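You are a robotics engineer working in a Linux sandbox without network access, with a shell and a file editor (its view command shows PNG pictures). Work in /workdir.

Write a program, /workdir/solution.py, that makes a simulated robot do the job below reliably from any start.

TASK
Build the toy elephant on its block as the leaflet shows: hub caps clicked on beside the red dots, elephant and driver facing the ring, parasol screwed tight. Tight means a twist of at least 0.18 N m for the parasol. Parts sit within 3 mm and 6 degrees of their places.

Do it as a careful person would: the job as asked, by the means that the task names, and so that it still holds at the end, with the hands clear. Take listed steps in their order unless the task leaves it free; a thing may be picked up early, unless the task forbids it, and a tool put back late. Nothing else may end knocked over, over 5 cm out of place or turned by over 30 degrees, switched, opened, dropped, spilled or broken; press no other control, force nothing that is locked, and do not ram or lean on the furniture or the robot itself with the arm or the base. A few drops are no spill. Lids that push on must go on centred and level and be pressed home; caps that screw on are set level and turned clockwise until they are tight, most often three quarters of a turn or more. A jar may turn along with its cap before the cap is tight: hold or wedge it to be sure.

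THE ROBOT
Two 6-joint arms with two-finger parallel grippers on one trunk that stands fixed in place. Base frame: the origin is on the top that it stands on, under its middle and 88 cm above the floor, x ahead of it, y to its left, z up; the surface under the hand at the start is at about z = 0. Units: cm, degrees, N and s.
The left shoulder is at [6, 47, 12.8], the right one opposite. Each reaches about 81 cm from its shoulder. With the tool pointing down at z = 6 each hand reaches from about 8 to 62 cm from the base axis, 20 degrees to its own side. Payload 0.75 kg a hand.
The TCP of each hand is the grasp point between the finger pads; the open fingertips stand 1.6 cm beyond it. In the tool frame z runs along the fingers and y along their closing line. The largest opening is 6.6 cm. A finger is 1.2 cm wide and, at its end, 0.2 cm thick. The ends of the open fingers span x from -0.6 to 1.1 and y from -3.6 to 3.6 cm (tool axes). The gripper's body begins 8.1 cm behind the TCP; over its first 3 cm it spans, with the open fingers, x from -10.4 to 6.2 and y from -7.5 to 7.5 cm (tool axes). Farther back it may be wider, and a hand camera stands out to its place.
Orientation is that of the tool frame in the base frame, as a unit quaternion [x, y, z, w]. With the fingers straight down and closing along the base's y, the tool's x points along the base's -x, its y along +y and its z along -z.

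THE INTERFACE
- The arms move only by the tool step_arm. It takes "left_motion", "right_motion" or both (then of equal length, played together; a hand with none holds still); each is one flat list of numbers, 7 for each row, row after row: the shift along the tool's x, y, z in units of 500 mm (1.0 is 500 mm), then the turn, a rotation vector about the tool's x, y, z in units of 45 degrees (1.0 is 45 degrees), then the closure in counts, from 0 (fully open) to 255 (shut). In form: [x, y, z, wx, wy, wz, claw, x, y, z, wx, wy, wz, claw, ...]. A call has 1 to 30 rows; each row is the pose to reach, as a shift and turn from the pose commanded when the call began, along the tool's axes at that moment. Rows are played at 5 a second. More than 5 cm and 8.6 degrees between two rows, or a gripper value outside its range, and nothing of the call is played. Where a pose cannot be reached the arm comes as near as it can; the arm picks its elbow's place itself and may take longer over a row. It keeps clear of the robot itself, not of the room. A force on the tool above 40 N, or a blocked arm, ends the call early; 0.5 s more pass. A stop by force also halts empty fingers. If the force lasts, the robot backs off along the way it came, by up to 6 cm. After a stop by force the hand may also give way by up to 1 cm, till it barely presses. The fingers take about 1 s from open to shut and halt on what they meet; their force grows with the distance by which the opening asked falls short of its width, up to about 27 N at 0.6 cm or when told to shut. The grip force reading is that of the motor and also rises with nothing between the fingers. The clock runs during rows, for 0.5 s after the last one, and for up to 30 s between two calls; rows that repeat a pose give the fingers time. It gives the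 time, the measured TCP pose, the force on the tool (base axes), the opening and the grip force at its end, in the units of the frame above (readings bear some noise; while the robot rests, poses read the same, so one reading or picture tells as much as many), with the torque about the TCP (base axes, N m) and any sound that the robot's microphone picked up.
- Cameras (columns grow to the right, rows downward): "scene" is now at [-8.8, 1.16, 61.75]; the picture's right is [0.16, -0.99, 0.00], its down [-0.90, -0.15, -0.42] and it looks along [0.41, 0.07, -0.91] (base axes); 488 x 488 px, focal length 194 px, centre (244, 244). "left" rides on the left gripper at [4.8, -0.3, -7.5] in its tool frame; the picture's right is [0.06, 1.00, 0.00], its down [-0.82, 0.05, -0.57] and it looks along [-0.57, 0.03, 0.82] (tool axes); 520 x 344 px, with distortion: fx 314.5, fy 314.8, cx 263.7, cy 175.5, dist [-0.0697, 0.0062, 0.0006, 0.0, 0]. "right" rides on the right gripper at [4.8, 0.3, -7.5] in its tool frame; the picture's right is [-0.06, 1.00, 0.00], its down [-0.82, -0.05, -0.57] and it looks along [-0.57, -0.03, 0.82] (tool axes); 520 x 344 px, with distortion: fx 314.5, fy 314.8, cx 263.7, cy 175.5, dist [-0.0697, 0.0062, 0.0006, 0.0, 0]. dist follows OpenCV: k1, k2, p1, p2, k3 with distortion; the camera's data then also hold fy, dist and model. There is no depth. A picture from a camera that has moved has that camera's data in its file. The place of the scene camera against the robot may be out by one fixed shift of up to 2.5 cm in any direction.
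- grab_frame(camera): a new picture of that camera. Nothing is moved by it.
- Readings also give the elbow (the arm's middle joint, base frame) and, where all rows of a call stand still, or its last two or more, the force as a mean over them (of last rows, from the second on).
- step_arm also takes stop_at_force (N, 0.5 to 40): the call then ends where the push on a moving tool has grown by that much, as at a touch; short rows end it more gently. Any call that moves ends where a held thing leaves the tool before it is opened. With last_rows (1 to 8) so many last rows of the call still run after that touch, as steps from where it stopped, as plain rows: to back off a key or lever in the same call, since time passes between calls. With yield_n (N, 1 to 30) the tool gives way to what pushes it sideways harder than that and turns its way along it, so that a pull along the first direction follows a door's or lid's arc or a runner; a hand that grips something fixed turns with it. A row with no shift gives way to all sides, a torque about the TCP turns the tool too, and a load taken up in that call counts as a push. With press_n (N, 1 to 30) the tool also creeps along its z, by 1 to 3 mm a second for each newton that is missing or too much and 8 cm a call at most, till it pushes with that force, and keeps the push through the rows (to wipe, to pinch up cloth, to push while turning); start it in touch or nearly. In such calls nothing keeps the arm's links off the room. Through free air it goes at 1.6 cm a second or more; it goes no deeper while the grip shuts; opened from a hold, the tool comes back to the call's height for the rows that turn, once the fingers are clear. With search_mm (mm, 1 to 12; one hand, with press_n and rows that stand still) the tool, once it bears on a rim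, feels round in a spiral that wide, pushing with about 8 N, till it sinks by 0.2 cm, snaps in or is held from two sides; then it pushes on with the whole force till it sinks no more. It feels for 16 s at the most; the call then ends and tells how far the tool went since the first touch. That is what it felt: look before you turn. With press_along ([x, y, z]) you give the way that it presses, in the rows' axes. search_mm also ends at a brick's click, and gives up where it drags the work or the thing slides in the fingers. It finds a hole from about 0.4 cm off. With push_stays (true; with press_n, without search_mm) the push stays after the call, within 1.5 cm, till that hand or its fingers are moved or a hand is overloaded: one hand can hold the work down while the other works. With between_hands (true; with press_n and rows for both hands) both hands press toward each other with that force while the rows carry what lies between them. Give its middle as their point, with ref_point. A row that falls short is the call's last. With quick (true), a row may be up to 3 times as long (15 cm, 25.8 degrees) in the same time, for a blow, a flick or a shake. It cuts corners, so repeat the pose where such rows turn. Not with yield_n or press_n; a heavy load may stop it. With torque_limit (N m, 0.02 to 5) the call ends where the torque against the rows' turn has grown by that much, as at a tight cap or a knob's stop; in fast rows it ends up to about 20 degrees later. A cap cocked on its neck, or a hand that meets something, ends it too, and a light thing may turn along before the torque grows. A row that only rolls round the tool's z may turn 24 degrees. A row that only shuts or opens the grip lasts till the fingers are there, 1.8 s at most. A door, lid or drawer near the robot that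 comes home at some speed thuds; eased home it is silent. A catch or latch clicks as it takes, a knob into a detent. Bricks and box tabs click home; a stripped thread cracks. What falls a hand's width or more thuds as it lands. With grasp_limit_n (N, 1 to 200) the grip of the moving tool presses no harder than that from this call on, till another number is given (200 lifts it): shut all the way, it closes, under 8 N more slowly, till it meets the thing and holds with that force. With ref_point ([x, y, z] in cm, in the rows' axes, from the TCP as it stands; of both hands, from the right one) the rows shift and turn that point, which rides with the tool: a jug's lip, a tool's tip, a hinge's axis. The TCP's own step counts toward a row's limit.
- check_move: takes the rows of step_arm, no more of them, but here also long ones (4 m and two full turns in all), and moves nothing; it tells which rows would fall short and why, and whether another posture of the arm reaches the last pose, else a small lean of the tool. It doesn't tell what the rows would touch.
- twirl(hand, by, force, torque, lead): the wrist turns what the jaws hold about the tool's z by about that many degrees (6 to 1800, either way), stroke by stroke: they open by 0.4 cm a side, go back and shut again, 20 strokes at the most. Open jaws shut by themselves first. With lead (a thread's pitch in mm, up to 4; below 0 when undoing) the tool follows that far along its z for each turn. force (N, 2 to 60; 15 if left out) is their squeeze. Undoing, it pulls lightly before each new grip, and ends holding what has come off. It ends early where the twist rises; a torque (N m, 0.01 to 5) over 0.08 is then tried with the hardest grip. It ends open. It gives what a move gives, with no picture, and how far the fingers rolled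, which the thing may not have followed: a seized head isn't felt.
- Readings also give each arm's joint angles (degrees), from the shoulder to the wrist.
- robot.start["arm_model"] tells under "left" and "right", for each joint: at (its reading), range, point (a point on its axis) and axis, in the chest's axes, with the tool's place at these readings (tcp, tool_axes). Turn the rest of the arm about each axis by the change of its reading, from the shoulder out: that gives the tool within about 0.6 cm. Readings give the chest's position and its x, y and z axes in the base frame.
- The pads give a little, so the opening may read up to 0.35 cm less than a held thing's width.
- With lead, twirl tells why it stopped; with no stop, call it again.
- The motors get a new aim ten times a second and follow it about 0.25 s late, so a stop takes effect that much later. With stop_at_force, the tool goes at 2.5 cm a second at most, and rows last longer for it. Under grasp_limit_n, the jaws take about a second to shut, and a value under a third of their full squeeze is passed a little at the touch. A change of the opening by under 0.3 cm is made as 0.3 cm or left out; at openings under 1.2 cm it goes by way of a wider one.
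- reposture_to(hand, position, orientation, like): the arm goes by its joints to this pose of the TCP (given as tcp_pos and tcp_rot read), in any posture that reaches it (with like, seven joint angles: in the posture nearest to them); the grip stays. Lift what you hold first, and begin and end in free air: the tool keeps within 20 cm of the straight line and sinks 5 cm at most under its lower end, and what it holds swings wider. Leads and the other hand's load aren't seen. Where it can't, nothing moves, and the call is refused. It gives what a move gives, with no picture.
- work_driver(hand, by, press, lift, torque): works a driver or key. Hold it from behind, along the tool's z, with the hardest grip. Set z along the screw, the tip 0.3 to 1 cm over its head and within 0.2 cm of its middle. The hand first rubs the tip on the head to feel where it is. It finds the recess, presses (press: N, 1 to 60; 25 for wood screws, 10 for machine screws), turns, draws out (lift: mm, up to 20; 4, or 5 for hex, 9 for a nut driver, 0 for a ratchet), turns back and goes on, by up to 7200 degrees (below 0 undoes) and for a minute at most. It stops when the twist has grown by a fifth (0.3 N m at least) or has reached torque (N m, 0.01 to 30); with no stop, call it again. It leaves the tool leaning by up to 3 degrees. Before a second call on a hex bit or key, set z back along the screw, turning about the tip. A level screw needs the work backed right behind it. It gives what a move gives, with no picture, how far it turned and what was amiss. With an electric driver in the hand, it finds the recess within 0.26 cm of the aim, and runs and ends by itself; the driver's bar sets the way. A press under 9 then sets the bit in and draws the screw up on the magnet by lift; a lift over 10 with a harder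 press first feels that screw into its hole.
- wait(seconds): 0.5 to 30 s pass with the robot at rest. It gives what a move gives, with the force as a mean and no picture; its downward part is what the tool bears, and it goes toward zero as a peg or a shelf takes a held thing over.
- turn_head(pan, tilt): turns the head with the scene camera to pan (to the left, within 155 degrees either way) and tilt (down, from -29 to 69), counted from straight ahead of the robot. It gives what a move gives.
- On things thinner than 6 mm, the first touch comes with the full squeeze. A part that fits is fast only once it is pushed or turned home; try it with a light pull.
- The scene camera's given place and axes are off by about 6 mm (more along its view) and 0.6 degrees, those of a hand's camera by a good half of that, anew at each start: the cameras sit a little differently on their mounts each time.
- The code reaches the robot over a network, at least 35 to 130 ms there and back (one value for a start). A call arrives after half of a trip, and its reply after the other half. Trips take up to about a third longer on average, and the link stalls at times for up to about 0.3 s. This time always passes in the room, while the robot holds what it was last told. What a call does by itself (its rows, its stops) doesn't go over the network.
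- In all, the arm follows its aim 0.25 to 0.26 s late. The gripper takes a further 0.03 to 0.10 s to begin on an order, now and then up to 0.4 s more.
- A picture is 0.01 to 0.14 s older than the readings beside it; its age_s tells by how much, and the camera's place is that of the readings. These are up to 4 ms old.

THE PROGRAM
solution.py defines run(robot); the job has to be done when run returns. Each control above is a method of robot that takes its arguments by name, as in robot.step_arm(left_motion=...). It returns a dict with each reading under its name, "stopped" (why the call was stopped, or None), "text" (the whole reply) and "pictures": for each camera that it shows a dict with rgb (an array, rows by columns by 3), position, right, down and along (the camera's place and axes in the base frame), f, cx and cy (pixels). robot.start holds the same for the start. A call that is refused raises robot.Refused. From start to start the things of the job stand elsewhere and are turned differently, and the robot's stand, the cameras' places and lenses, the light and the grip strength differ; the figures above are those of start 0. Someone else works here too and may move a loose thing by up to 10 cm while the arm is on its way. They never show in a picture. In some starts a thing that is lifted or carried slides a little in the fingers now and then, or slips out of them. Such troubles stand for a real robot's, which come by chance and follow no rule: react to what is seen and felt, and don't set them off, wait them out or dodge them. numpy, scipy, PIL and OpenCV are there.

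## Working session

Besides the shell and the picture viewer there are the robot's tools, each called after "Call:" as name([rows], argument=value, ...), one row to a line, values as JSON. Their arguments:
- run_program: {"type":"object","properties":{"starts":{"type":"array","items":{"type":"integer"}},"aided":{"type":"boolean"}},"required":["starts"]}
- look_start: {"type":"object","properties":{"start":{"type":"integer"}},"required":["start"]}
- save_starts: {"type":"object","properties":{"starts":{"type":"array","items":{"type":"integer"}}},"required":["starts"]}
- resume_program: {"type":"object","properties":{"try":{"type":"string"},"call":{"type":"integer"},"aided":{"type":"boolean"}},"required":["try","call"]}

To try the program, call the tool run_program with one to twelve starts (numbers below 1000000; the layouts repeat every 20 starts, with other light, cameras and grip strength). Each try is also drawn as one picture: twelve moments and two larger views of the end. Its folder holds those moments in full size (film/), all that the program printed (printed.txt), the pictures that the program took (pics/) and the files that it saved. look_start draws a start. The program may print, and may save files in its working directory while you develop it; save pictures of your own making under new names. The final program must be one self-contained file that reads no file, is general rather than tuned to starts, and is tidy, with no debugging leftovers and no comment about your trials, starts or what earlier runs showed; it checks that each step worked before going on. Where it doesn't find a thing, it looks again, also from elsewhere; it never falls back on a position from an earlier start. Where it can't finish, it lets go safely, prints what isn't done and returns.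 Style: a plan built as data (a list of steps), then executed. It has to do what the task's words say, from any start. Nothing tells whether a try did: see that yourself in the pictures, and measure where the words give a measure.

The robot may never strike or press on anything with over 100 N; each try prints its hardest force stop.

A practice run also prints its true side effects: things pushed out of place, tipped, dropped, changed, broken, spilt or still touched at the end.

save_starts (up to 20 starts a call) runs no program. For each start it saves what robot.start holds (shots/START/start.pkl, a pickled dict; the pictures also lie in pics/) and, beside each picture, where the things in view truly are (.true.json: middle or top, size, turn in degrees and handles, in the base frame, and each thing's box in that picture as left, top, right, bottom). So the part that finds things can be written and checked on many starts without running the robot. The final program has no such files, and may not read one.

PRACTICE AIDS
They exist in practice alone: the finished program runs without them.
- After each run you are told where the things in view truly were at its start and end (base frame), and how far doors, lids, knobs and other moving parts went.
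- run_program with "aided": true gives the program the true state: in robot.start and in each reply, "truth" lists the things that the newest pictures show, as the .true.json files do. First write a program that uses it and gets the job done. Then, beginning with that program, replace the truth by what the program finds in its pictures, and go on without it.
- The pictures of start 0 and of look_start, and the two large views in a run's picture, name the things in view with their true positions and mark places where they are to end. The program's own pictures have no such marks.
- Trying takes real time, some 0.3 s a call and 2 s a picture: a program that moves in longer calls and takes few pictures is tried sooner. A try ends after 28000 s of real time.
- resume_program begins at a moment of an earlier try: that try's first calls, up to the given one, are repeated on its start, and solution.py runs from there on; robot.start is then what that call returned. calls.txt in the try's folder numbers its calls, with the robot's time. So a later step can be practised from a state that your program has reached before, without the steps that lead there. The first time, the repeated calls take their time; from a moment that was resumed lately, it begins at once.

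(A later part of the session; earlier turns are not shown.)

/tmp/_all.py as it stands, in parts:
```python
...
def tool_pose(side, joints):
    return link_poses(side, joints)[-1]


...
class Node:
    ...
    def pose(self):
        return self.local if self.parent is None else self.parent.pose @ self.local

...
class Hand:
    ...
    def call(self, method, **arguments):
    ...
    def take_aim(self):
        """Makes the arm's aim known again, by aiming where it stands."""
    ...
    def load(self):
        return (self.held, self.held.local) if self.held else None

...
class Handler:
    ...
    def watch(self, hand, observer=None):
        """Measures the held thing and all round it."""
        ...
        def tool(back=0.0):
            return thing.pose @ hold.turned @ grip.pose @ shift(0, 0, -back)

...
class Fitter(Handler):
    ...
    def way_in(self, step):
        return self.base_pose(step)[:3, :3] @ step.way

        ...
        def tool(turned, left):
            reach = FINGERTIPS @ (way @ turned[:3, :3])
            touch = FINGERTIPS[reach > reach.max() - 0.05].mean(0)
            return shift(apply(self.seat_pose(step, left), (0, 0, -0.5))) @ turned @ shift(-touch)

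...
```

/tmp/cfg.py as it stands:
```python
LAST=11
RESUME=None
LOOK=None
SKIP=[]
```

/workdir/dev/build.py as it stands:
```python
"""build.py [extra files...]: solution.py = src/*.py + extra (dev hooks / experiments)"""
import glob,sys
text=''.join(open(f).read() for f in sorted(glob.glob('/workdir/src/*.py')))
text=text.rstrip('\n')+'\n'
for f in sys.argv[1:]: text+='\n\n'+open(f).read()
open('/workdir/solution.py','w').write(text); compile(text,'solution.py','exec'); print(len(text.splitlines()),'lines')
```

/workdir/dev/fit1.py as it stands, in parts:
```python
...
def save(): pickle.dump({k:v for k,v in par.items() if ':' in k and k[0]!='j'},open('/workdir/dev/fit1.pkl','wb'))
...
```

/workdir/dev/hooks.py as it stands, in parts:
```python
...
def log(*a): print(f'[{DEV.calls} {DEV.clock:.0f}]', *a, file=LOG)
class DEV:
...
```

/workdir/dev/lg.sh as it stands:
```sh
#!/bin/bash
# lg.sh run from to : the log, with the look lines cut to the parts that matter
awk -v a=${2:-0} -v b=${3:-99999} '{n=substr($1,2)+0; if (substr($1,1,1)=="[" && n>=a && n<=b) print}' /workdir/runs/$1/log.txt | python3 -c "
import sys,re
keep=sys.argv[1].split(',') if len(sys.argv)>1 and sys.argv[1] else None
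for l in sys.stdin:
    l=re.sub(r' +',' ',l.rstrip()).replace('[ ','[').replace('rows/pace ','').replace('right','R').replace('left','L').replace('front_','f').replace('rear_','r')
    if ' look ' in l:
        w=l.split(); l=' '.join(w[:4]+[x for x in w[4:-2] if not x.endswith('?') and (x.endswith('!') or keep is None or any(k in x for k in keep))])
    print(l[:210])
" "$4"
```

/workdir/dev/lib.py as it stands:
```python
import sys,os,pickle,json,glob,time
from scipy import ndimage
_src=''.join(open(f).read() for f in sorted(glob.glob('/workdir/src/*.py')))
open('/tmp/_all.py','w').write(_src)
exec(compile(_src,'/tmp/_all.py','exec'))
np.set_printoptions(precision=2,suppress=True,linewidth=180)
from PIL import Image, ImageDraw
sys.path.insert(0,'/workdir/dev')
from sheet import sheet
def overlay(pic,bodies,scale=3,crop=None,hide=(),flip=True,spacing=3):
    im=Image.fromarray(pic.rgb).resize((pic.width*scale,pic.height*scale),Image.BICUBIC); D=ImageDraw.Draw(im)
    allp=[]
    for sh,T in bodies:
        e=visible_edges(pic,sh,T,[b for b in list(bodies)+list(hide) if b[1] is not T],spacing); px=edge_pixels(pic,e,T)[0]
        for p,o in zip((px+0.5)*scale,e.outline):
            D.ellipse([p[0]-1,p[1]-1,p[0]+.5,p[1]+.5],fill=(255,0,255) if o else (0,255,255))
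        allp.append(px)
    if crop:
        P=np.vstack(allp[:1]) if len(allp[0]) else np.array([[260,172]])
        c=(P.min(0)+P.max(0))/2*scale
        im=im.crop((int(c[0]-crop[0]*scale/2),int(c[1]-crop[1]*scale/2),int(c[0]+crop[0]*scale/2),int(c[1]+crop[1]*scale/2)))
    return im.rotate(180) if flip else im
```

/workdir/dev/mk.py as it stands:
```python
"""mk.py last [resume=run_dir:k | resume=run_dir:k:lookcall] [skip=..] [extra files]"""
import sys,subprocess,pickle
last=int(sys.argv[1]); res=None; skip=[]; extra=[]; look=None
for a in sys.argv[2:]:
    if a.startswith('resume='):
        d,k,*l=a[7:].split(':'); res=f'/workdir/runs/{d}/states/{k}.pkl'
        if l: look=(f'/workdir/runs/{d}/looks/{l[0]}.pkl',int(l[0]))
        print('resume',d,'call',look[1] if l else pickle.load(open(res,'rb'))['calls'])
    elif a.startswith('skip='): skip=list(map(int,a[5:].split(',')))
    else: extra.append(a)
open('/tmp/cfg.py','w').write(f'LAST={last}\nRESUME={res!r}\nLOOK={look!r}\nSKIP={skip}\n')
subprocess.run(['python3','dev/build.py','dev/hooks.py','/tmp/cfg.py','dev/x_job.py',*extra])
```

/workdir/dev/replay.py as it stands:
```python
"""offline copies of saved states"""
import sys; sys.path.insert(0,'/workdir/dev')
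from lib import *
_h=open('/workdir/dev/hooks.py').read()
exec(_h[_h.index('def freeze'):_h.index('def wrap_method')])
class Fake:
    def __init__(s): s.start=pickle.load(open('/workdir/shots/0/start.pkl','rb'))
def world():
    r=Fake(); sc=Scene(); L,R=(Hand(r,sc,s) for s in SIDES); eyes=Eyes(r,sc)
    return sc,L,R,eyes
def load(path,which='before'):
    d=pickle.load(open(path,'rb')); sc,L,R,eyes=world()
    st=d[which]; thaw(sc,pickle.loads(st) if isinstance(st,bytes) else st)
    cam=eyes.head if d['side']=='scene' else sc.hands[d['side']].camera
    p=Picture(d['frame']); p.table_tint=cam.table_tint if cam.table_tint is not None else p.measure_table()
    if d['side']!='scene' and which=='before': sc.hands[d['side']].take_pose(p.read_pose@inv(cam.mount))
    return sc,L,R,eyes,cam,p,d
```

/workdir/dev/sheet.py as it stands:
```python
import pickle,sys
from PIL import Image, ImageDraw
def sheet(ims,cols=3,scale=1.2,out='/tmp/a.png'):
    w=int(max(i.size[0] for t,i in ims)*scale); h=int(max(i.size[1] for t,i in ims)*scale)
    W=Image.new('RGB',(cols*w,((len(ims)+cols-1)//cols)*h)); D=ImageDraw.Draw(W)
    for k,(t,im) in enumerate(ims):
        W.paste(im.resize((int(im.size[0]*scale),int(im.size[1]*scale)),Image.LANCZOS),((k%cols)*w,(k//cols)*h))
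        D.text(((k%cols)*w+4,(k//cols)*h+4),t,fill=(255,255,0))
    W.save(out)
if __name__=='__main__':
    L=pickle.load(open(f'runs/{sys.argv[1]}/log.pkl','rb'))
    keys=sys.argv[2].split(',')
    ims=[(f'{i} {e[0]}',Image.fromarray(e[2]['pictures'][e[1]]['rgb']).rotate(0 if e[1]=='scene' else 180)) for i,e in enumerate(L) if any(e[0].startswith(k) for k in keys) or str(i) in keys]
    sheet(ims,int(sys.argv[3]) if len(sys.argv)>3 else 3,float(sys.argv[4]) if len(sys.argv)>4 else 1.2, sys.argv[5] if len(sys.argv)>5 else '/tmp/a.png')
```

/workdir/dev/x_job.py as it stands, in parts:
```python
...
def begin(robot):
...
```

View /tmp/a.png

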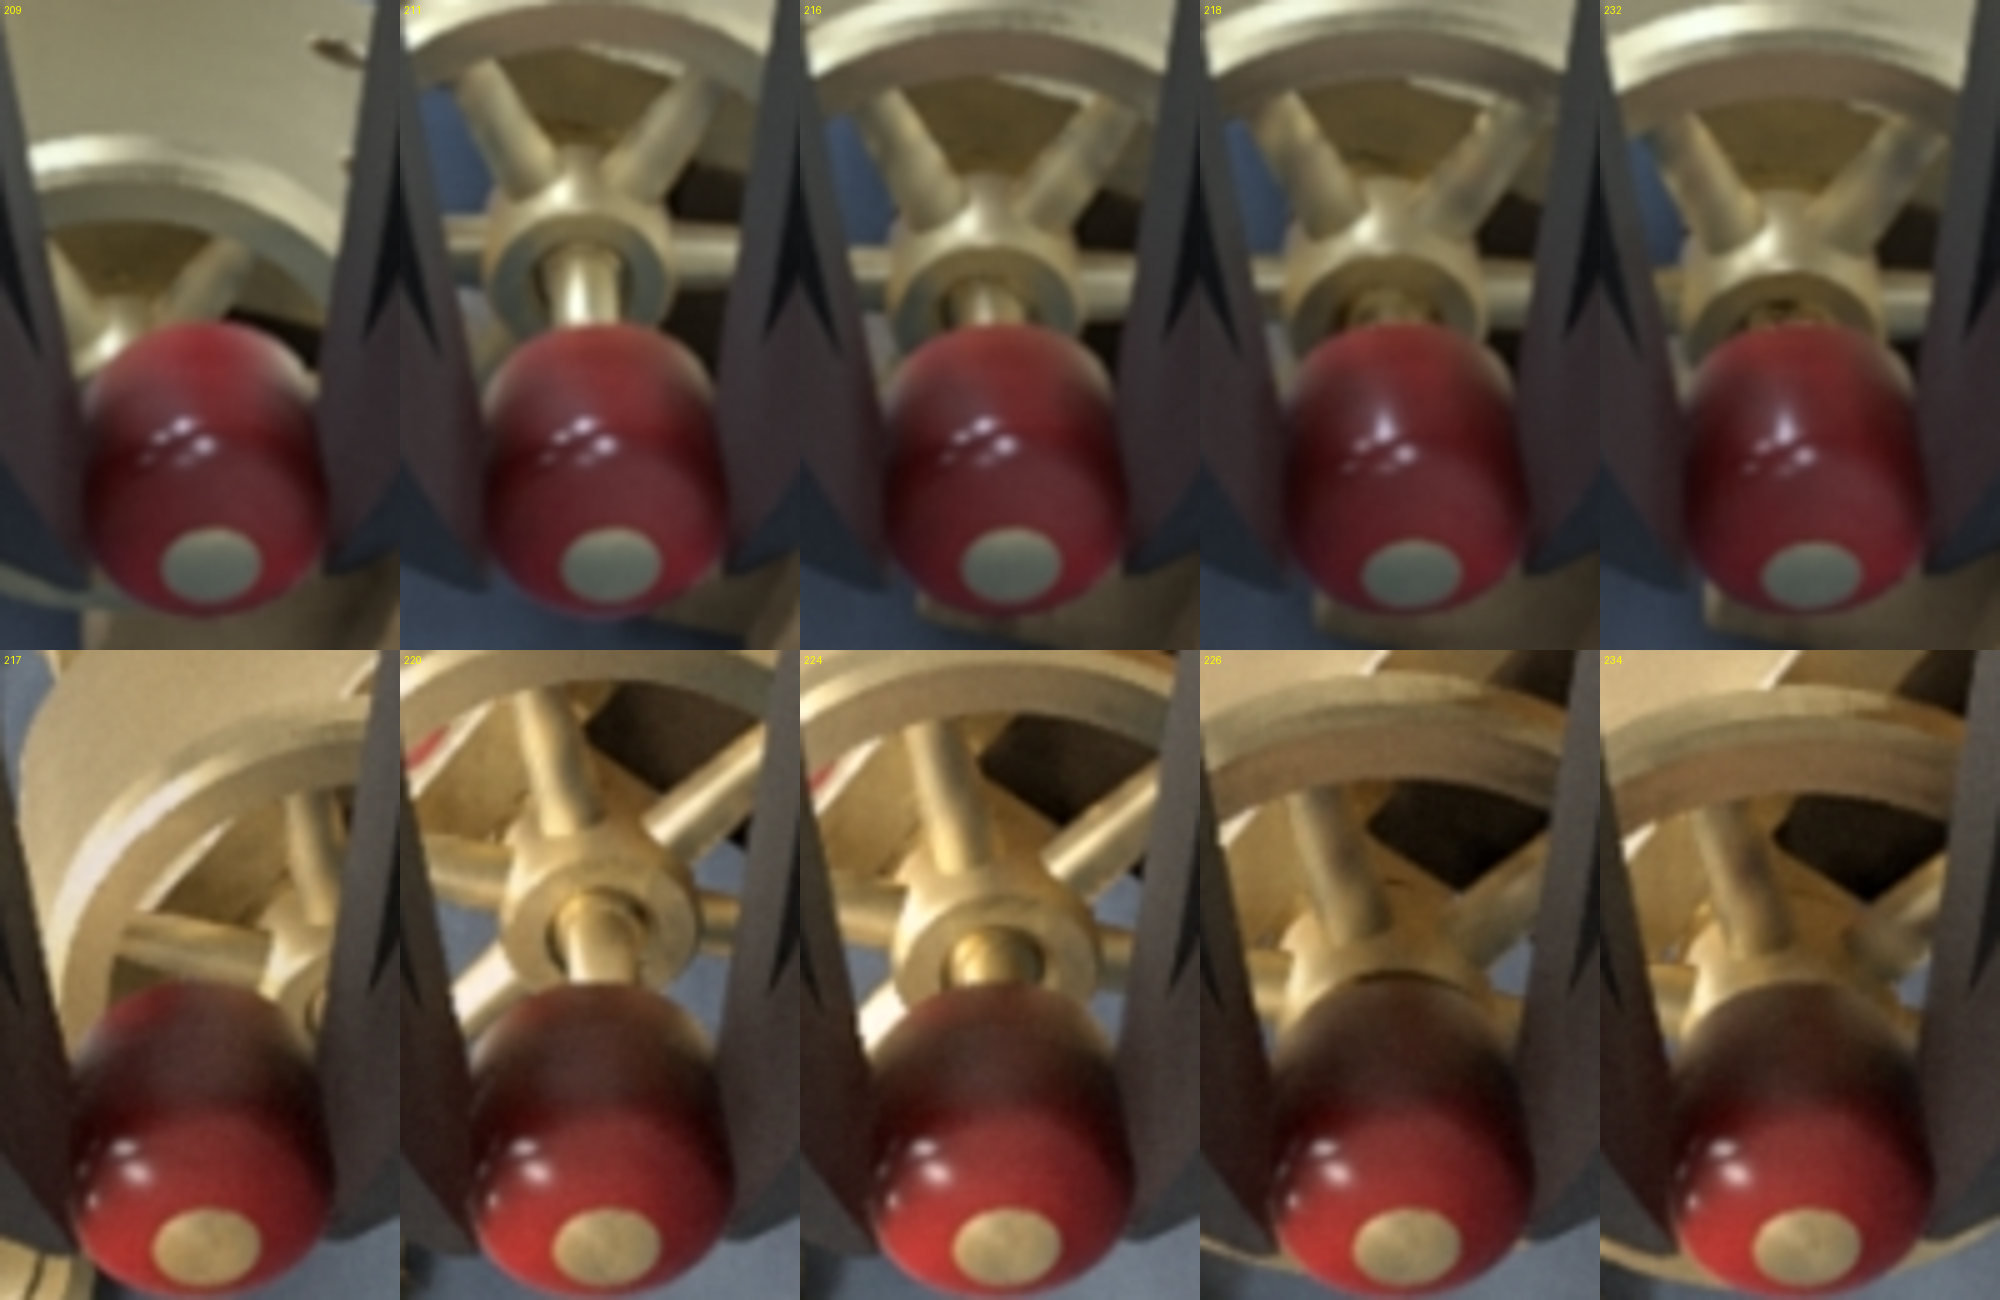

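```bash
cd /workdir; cat dev/x_torque.py; cat > dev/x_feel.py <<'E'
def run(robot):
    b, _ = begin(robot)
    step = DEV.step = b.steps['front cap']; hand = b.hands[1]; part = hand.held
    way = b.way_in(step)
    for k in range(1):
        before = hand.tool.pose[:3, 3].copy()
        along = way @ tool_pose(hand.side, hand.aim)[:3, :3]
        r = hand.call('step_arm', right_motion=[0, 0, 0, 0, 0, 0, hand.claw] * 3, press_n=6, search_mm=4, press_along=along.tolist())
        log('SEARCH', r['text'][:900].replace('\n', ' | '))
        log('moved', hand.tool.pose[:3, 3] - before)
        b.watch(hand)
        hand.take_aim()
        log('aimed', hand.tool.pose[:3, 3] - before, hand.force)
        b.watch(hand)
E
python3 dev/mk.py 11 resume=027_start25:4:216 dev/x_feel.py; ls runs/027_start25/states; grep -n "STATE" runs/027_start25/log.txt | head
```

```text
def run(robot):
    try:
        b, first = begin(robot); step = DEV.step = PLAN[10]
        part = b.scene['parasol']
        hold, arc = b.plan_strokes(step)
        hand, spin = hold.hand, rz(heading(part.local[:, 0])) @ hold.turned
        left = b.misfit(step)[0]
        def at(a): return hand.joints_to(b.seat_pose(step, left) @ spin @ rz(-a) @ hold.grip.pose)
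        def say(t):
            got = heading((inv(b.seat_pose(step) @ spin) @ hand.tool.pose @ inv(hold.grip.pose))[:, 0])
            print(t, '%.1f' % got, hand.reply['right_torque'][2], 'lag %.2f' % (hand.joints - hand.aim)[5], b.scene.sounds, end=' | ')
        hand.settle(hand.pose_at(at(0)))
        hand.grip(0)
        for a in (0, 8, 16):
            hand.follow(np.array([at(a + k) for k in range(2, 9, 2)]), 0.6, free=False, force=-3 * Z); say(a + 8)
        for k in range(1): hand.call('wait', seconds=1.0); say('wait')
        hand.relax(); hand.grip(6.6)
    except Exception:
        print(traceback.format_exc()[-600:])
2306 lines
resume 027_start25 call 216
0.pkl
1.pkl
2.pkl
3.pkl
4.pkl
5.pkl
6.pkl
7.pkl
8.pkl
r241.pkl
r311.pkl
r385.pkl
r390.pkl
r392.pkl
r431.pkl
r527.pkl
1:[2 2] STATE 0
85:[63 125] STATE 1
133:[94 177] STATE 2
193:[135 249] STATE 3
263:[185 339] STATE 4
347:[241 431] STATE r241
359:[254 457] STATE 5
446:[311 547] STATE r311
458:[324 573] STATE 6
548:[385 671] STATE r385
```

Call:
resume_program(try="027_start25", call=216)

```text
start 25: the program ran to its end; ended at 408 s after 4 calls; force stops 0; side effects: te axle0 is still touched; te cap1 is still touched; picture: runs/028_start25/film.png
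truly, at the start (base frame, cm): wheeled axle middle [15.0, 4.1, 3.0], turned 102.0 degrees; spoked wheel middle [15.8, -14.6, 3.0], turned 25.0 degrees; wheeled axle middle [21.6, 5.5, 3.0], turned 102.0 degrees; spoked wheel middle [22.0, -11.6, 3.0], turned 25.0 degrees; brass elephant middle [46.1, 24.2, 5.0], turned -176.0 degrees; red saddle middle [30.7, 7.5, 1.7], turned 123.0 degrees; round seat middle [35.1, 35.0, 1.0], turned 150.0 degrees; elephant driver middle [36.2, -20.3, 2.0], turned -110.0 degrees; red hub cap middle [24.7, -17.2, 3.0], turned 26.0 degrees; parasol middle [44.3, -37.5, 2.4], turned -167.0 degrees; toy cart middle [36.8, -2.0, 4.7], turned -90.0 degrees; wheel rack middle [20.3, -15.8, 1.2], turned -65.0 degrees; axle rest middle [18.3, 5.0, 1.6], turned -78.0 degrees; parasol block middle [46.6, -27.0, 1.0], turned -90.0 degrees; toy elephant leaflet middle [64.1, -1.0, 13.3], turned -89.0 degrees
truly, at the end (base frame, cm): wheeled axle middle [33.3, -2.5, 4.3], turned 2.0 degrees; spoked wheel middle [42.2, -5.6, 4.2], turned -178.0 degrees; wheeled axle middle [42.1, -2.4, 4.3], turned -10.0 degrees; spoked wheel middle [33.4, -5.9, 4.2], turned 2.0 degrees; brass elephant middle [46.1, 24.2, 5.0], turned -176.0 degrees; red saddle middle [5.7, 17.8, 1.7], turned 90.0 degrees; round seat middle [35.1, 35.0, 1.0], turned 150.0 degrees; elephant driver middle [36.2, -20.3, 2.0], turned -110.0 degrees; red hub cap middle [33.7, -8.0, 4.3], turned 7.0 degrees; toy cart middle [36.9, -2.1, 4.7], turned -88.0 degrees; axle rest middle [18.2, 5.0, 1.6], turned -78.0 degrees; wheel rack middle [20.2, -15.8, 1.2], turned -65.0 degrees; toy elephant leaflet middle [64.1, -1.0, 13.3], turned -89.0 degrees
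```

```bash
cd /workdir; cat runs/028_start25/log.txt | cut -c1-1200
```

```text
[217 407] REPLY step_arm stopped in row 3 (right hand): it sank and bears again, or is held from two sides; the commanded pose is now the measured one {'the right tool went since the first touch': [0.18, 0.5, -0.31], 'stopped in row 3 (right hand)': 'it sank and bears again, or is held from two sides; the commanded pose is now the measured one'}
[217 407] SEARCH clock: 407.2 | left_tcp_pos: [33.26, 3.47, 5.39] | left_tcp_rot: [0.65, 0.633, -0.297, 0.297] | left_ft_force: [-2.7, 0.8, 0.1] | left_mean force: [2.11, 8.81, -3.56] | left_torque: [0.06, -0.19, 0.25] | left_opening: 0.0 | left_grip_force: 18.1 | left_joint angles: [45.9, 22.5, 0.0, 109.1, 76.9, 33.6, -108.0] | left_elbow: [17.8, 34.8, 38.19] | right_tcp_pos: [32.91, -6.96, 5.38] | right_tcp_rot: [0.748, -0.614, 0.022, -0.25] | right_ft_force: [-3.2, -4.3, -1.3] | right_mean force: [-4.79, -16.71, 3.56] | right_torque: [0.21, -0.18, 0.11] | right_opening: 1.52 | right_grip_force: 24.7 | right_joint angles: [58.8, 16.2, 0.0, 108.5, -14.1, 27.6, -31.6] | right_elbow: [13.31, -35.03, 39.9] | right joints allow a turn about the tool's z of: [200.0, -140.0] | the right tool went since the first touch: [0.18, 0.5, -0.31] | chest position: [0.01, -0.01, 12.8] | chest axes: [[1.0, 0.0, 0.0], [0.0, 1.0, 0.0], [0.0, 0.0, 1.0]] | head pan, ti
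[217 407] moved [ 0.2   0.83 -0.06]
[218 407] look right cart:0.54/133 front_axle:0.74/80 rest:0.00/0? block:0.70/160 rear_axle:0.49/25 front_wheel:0.44/104 elephant:0.00/4? rear_wheel:0.62/297 front_cap:0.62/127 cpu 0.2
[218 407]     tip [0.06 0.31 0.99] sd [0.06 0.03 0.07] rot [-0.36  0.52  0.09]
[219 408] aimed [ 0.2   0.84 -0.04] [ 2.9  4.2 -0.1]
[220 408] look right cart:0.57/134 front_axle:0.74/78 rest:0.00/0? block:0.68/160 rear_axle:0.52/24? front_wheel:0.45/108 elephant:0.00/3? rear_wheel:0.62/298 front_cap:0.61/129 cpu 0.2
[220 408]     tip [0.04 0.33 0.97] sd [0.05 0.02 0.05] rot [-0.27  0.62  0.37]
```

```bash
cd /workdir; cat > dev/crop.py <<'E'
"""crop.py run:call,... x0,y0,x1,y1 scale"""
import pickle,sys
from PIL import Image,ImageDraw
box=tuple(map(int,sys.argv[2].split(','))); s=int(sys.argv[3]); ims=[]
for a in sys.argv[1].split(','):
    if ':' in a: run,c=a.split(':')
    else: c=a
    d=pickle.load(open(f'/workdir/runs/{run}/looks/{c}.pkl','rb'))
    im=Image.fromarray(d['frame']['rgb']).rotate(180).crop(box); im=im.resize((im.width*s,im.height*s),Image.BICUBIC)
    ImageDraw.Draw(im).text((4,4),a,fill=(255,255,0)); ims.append(im)
cols=max(1,min(len(ims),2000//ims[0].width)); rows=-(-len(ims)//cols)
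S=Image.new('RGB',(cols*ims[0].width,rows*ims[0].height))
for k,im in enumerate(ims): S.paste(im,(k%cols*im.width,k//cols*im.height))
S.save('/tmp/a.png')
E
python3 dev/crop.py 027_start25:216,218,028_start25:218,220 205,40,305,240 3; python3 - <<'E'
import pickle,numpy as np
for r,c in (('027_start25',216),('027_start25',218),('028_start25',218)):
    d=pickle.load(open(f'/workdir/runs/{r}/looks/{c}.pkl','rb')); print(r,c,d['frame']['position'])
E
sed -n 210,222p runs/027_start25/calls.txt | cut -c1-200; ls runs/028_start25 runs/028_start25/pics
```

```text
027_start25 216 [ 31.14 -14.93  10.41]
027_start25 218 [ 31.21 -14.44  10.31]
028_start25 218 [ 31.33 -14.03  10.52]
210 390.6 s step_arm
211 390.6 s grab_frame
212 392.7 s step_arm
213 394.7 s step_arm
214 396.6 s step_arm
215 398.6 s step_arm
216 398.6 s grab_frame
217 400.8 s step_arm
218 400.8 s grab_frame
219 403.1 s step_arm
220 403.2 s grab_frame
221 405.3 s step_arm
222 405.4 s grab_frame
runs/028_start25:
calls.txt
film
film.png
log.txt
looks
pics
printed.txt
solution.py
trace.pkl

runs/028_start25/pics:
254_right.json
254_right.png
257_right.json
257_right.png
259_right.json
259_right.png
```

View /tmp/a.png

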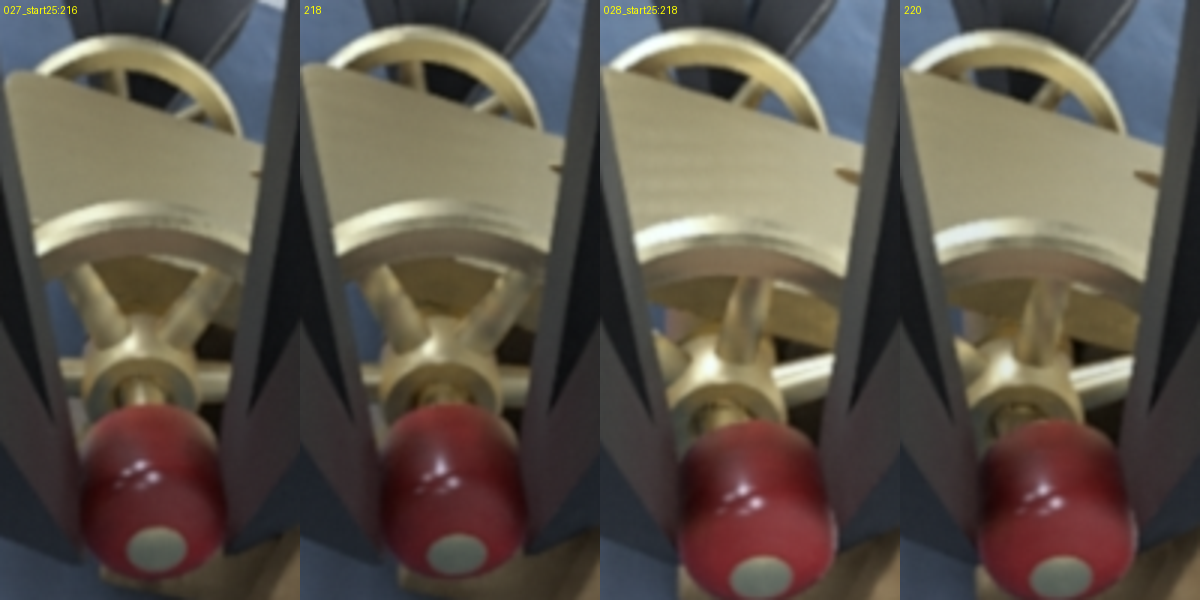

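```bash
cd /workdir; python3 dev/show.py 027_start25 202,205 front_cap,front_wheel 2
```

```text
(no output)
```

View /tmp/a.png

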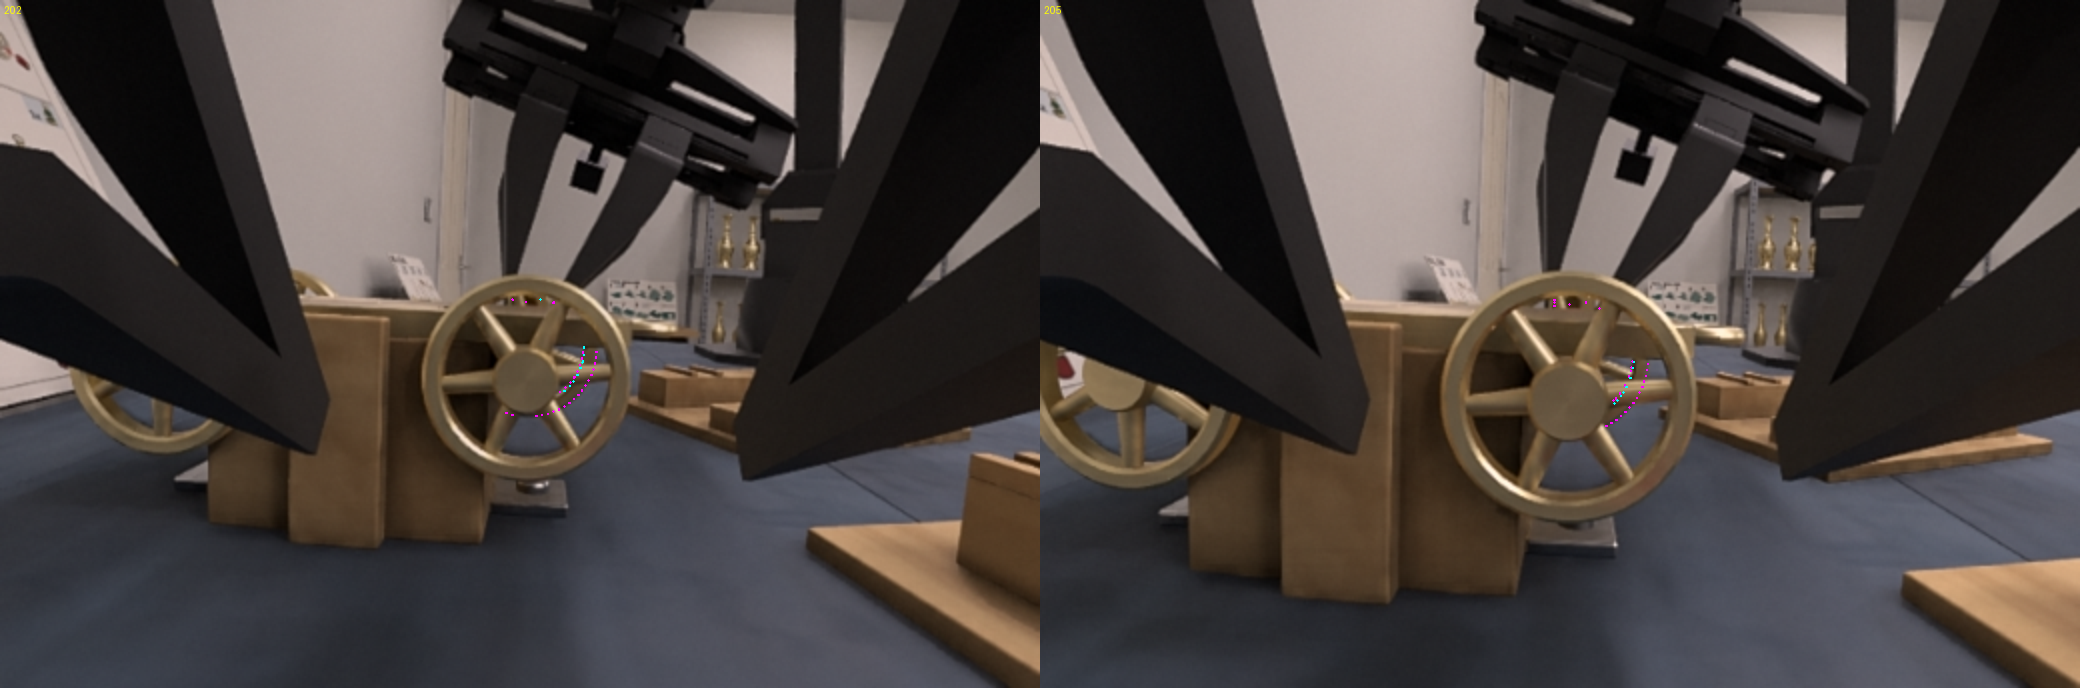

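```bash
cd /workdir; bash dev/lg.sh 027_start25 270 385 cap | sed 's/ sd \[[^]]*\]//' | awk '/move R 0.12/{print; f=1; next} f&&/tip/{print; f=0}' | cut -c1-110; python3 -c "
import json,glob
f=sorted(glob.glob('/workdir/shots/0/pics/*.true.json'))[0]
print(json.dumps(json.load(open(f)))[:900])"; python3 dev/crop.py 027_start25:193,195,197,198,199,200,209 200,80,320,260 2 2>&1 | tail -1; bash dev/lg.sh 027_start25 186 200 cap,rack | cut -c1-150
```

```text
[288 517] move R 0.12 err [0.21 -0.55 -0.21] at [33.37 -8.23 5.25] F [-8. -17.7 2.8] op 1.48
[289 517] tip [0.34 0.14 0.87] rot [-0.17 -0.94 0.16]
[293 523] move R 0.12 err [-0.01 -0.39 -0.13] at [33.15 -8.09 5.34] F [-9.5 -17.5 4.7] op 1.48
[294 523] tip [0.14 -0.01 0.74] rot [0.38 -0.29 -0.11]
[300 532] move R 0.12 err [0.01 -0.39 -0.09] at [33.16 -8.08 5.37] F [-8.2 -18. 3.9] op 1.48
[301 532] tip [0.13 0.02 0.74] rot [-0.13 -0.34 0.2 ]
[306 540] move R 0.12 err [0.09 -0.4 -0.12] at [33.25 -8.06 5.36] F [-9.5 -18.3 4. ] op 1.48
[307 540] tip [0.19 0.12 0.75] rot [-0.25 -0.64 0.19]
[310 547] move R 0.12 err [0.04 -0.37 -0.03] at [33.19 -7.91 5.45] F [-7.9 -17.8 4.4] op 1.48
[311 547] tip [0.12 0.07 0.69] rot [0.12 0.12 -0.82]
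[357 633] move R 0.12 err [0.02 -0.4 -0.1 ] at [33.37 -8.12 5.27] F [-9.7 -18.7 3.5] op 1.52
[358 633] tip [0.16 0.03 0.77] rot [0.25 -0.37 0.42]
[364 643] move R 0.12 err [0.02 -0.37 -0.1 ] at [33.38 -8.07 5.29] F [-10.1 -17.2 2.9] op 1.52
[365 643] tip [0.15 0.03 0.73] rot [0.08 -0.18 0.13]
[373 656] move R 0.12 err [-0.02 -0.34 -0.1 ] at [33.36 -8.04 5.31] F [-9.4 -15.9 2.7] op 1.52
[374 656] tip [0.11 -0.02 0.65] rot [-0.28 -0.13 0.02]
[378 662] move R 0.12 err [0.04 -0.39 -0.08] at [33.42 -8.11 5.33] F [-10.2 -18.6 1.9] op 1.52
[379 662] tip [0.12 0.08 0.72] rot [-0.21 -0.31 -0.02]
[384 671] move R 0.12 err [0.02 -0.39 -0.1 ] at [33.42 -8.1 5.32] F [-9.4 -18.1 2.6] op 1.52
[385 671] tip [0.15 0.04 0.72] rot [-0.36 -0.39 -0.23]
{"time_s": 0.0, "things": [{"name": "wheeled axle", "centre": [12.8, 26.4, 3.0], "size": [4.8, 4.8, 9.4], "yaw": 66.0, "tilt": 90, "foot_top_z": [0.6, 5.4]}, {"name": "spoked wheel", "centre": [10.3, -12.8, 3.0], "size": [4.8, 4.8, 1.0], "yaw": -25.0, "tilt": 90, "foot_top_z": [0.5, 5.5]}, {"name": "wheeled axle", "centre": [19.0, 23.6, 3.0], "size": [4.8, 4.8, 9.4], "yaw": 66.0, "tilt": 90, "foot_top_z": [0.6, 5.4]}, {"name": "spoked wheel", "centre": [16.4, -15.7, 3.0], "size": [4.8, 4.8, 1.0], "yaw": -25.0, "tilt": 90, "foot_top_z": [0.5, 5.5]}, {"name": "brass elephant", "centre": [33.0, 19.8, 5.0], "size": [5.6, 14.9, 9.9], "yaw": -12.0, "tilt": 0, "foot_top_z": [0.0, 9.9], "box": [122, -11, 292, 64]}, {"name": "red saddle", "centre": [20.0, 43.8, 1.7], "size": [5.6, 4.0, 3.4], "yaw": -163.0, "tilt": 0, "foot_top_z": [0.0, 3.5]}, {"name": "round seat", "centre": [18.6, 11.6, 1.0], "
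FileNotFoundError: [Errno 2] No such file or directory: '/workdir/runs/027_start25/looks/193.pkl'
[186 345] move L 1.0 err [-0.05 -0.03 -0.05] at [27.88 46.77 30.25] F [4.7 1.8 2.6] op 6.61
[187 350] move R 1.0 err [-0.11 -0.05 -0.05] at [27.17 -46.62 30.16] F [2.6 -1.8 1. ] op 6.57
[188 350] headfit rest 0.69/121
[188 350] headfit rack 0.74/153
[188 350] headfit elephant 0.68/94
[188 350] headfit saddle 0.66/63
[188 350] headfit holder 0.78/33
[188 350] headfit parasol 0.71/32
[188 350] headfit seat 0.74/36
[188 350] headfit driver 0.75/24
[188 350] STEP front cap
[188 350] PICK front cap R cost 3.9 lean 70 z [-0.15 0.33 -0.93]
[189 356] move R 1.0 err [0.06 -0.11 0.03] at [25.31 -18.8 7.95] F [3.3 3.3 0.5] op 6.57
[190 356] look R rack:0.64/726 fcap:0.64/93 rcap:0.64/94
[191 359] move R 0.3 err [-0.02 0.07 0.13] at [24.97 -18.03 6.37] F [-0.1 1.4 -0.9] op 6.57
[192 359] look R rack:0.62/746 fcap:0.64/106 rcap:0.63/107
[193 360] grip R 6.60 -> 6.57 0.1
[194 363] move R 0.2 err [-0.1 -0.08 0.03] at [24.55 -17.45 4.22] F [-2.1 -3.4 -1.8] op 6.57
[195 363] look R rack:0.59/758 fcap:0.64/123 rcap:0.72/60
[196 365] grip R 0.00 -> 2.01 25.3
[197 368] move R 0.25 err [-0.08 -0.1 0.15] at [24.52 -17.51 8.37] F [-1.5 -1.4 -1.1] op 1.52
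[198 368] look R rack:0.65/462 fcap:0.61/112 rcap:0.61/101
[199 372] move R 0.75 err [-0. -0.03 -0.11] at [32.9 -9.13 6.82] F [1.2 -0.4 -1.9] op 1.52
[200 372] look R fcap:0.63/113
[200 372] tip [-1.21 0.73 1.9 ] sd [0.05 0.03 0.06] rot [-0.03 -0.99 -0.09]
```

```bash
cd /workdir; python3 dev/show.py 027_start25 211,216,218,287,294 front_cap,front_axle,front_wheel,cart 4 2>&1 | tail -1; grep -n "def overlay" -A14 dev/lib.py
```

```text
10:def overlay(pic,bodies,scale=3,crop=None,hide=(),flip=True,spacing=3):
11-    im=Image.fromarray(pic.rgb).resize((pic.width*scale,pic.height*scale),Image.BICUBIC); D=ImageDraw.Draw(im)
12-    allp=[]
13-    for sh,T in bodies:
14-        e=visible_edges(pic,sh,T,[b for b in list(bodies)+list(hide) if b[1] is not T],spacing); px=edge_pixels(pic,e,T)[0]
15-        for p,o in zip((px+0.5)*scale,e.outline):
16-            D.ellipse([p[0]-1,p[1]-1,p[0]+.5,p[1]+.5],fill=(255,0,255) if o else (0,255,255))
17-        allp.append(px)
18-    if crop:
19-        P=np.vstack(allp[:1]) if len(allp[0]) else np.array([[260,172]])
20-        c=(P.min(0)+P.max(0))/2*scale
21-        im=im.crop((int(c[0]-crop[0]*scale/2),int(c[1]-crop[1]*scale/2),int(c[0]+crop[0]*scale/2),int(c[1]+crop[1]*scale/2)))
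22-    return im.rotate(180) if flip else im
```

```bash
cd /workdir; python3 dev/show.py 027_start25 211,216,218,294 front_wheel,front_cap,front_axle,cart 6 84,190
```

```text
(no output)
```

View /tmp/a.png

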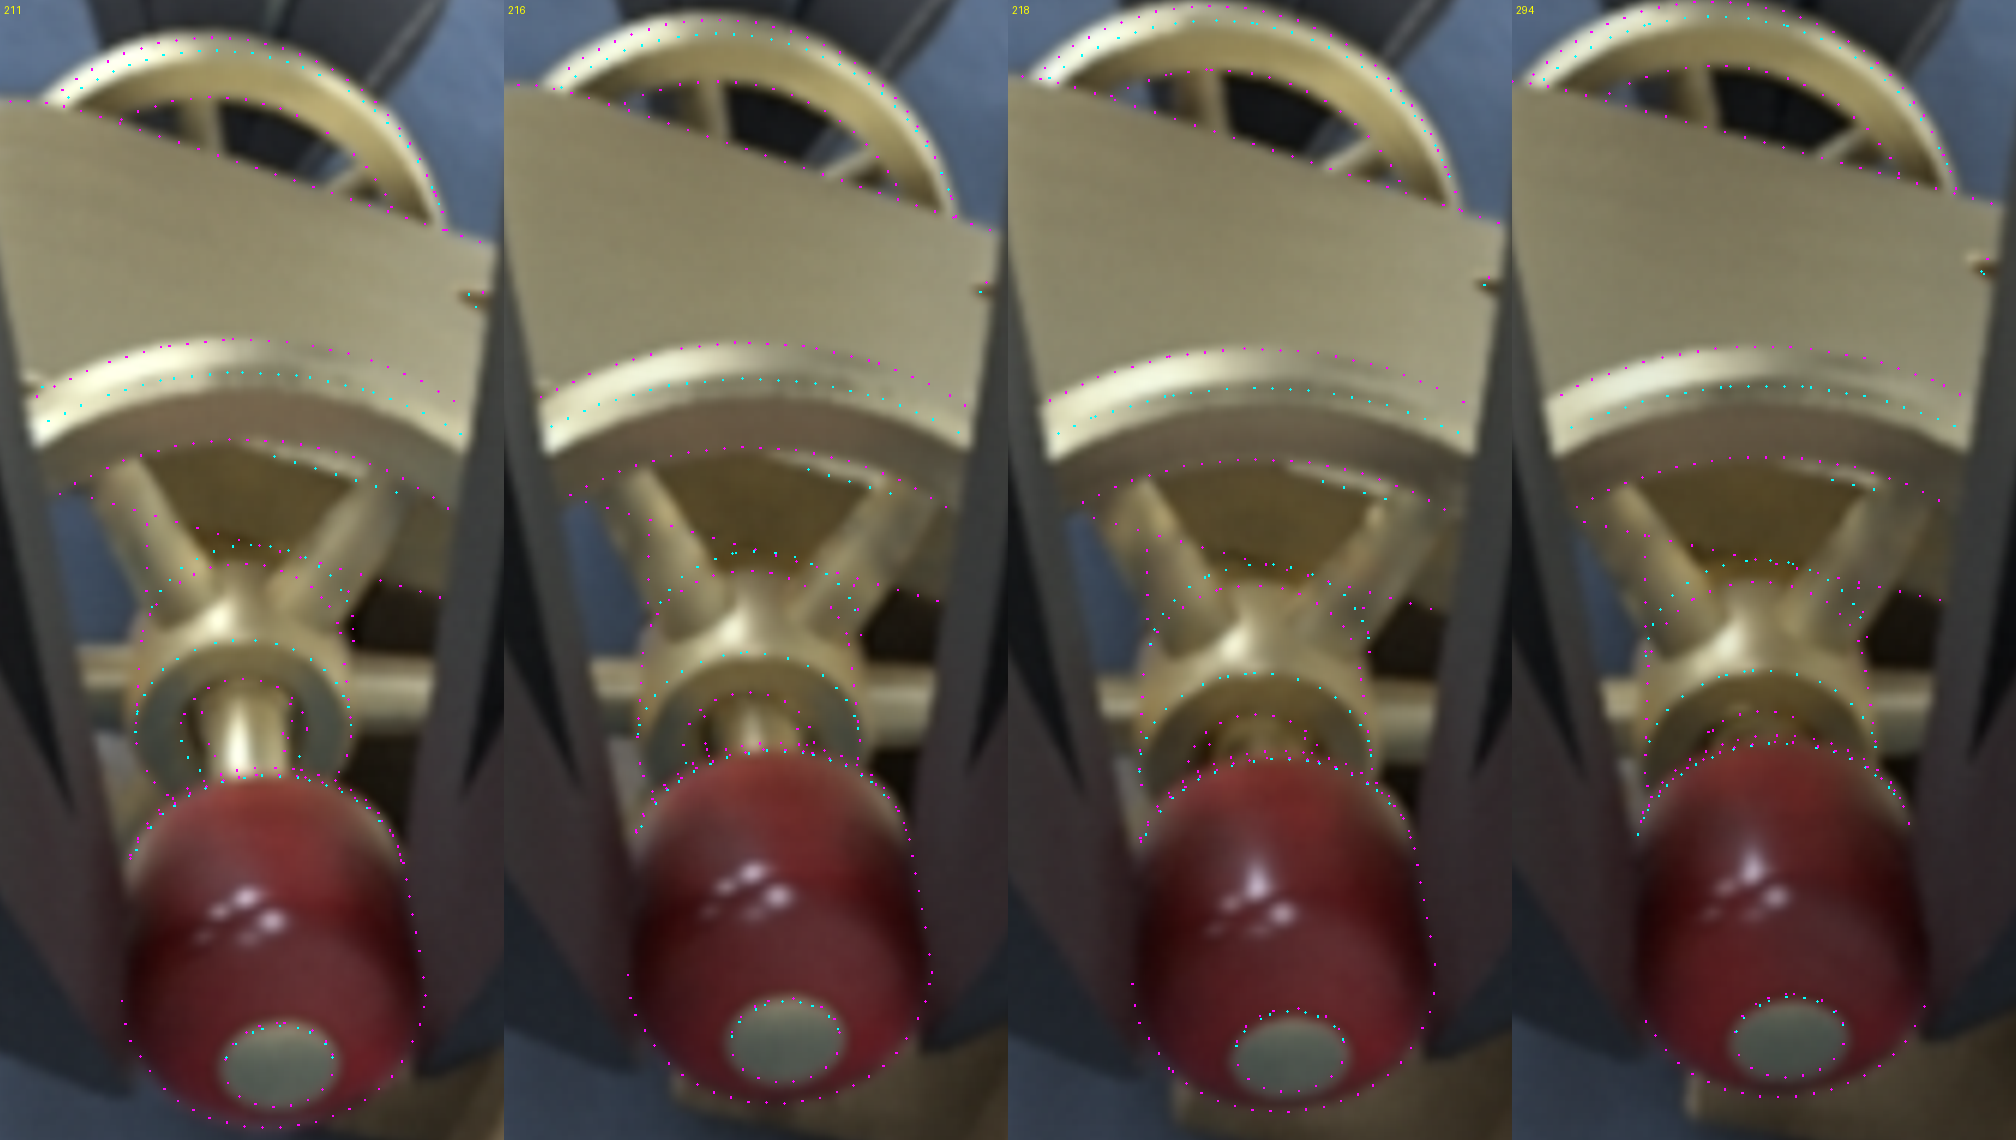

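```bash
cd /workdir; python3 dev/show.py 027_start25 190,192,195,198 rack,front_cap,rear_cap 2
```

```text
(no output)
```

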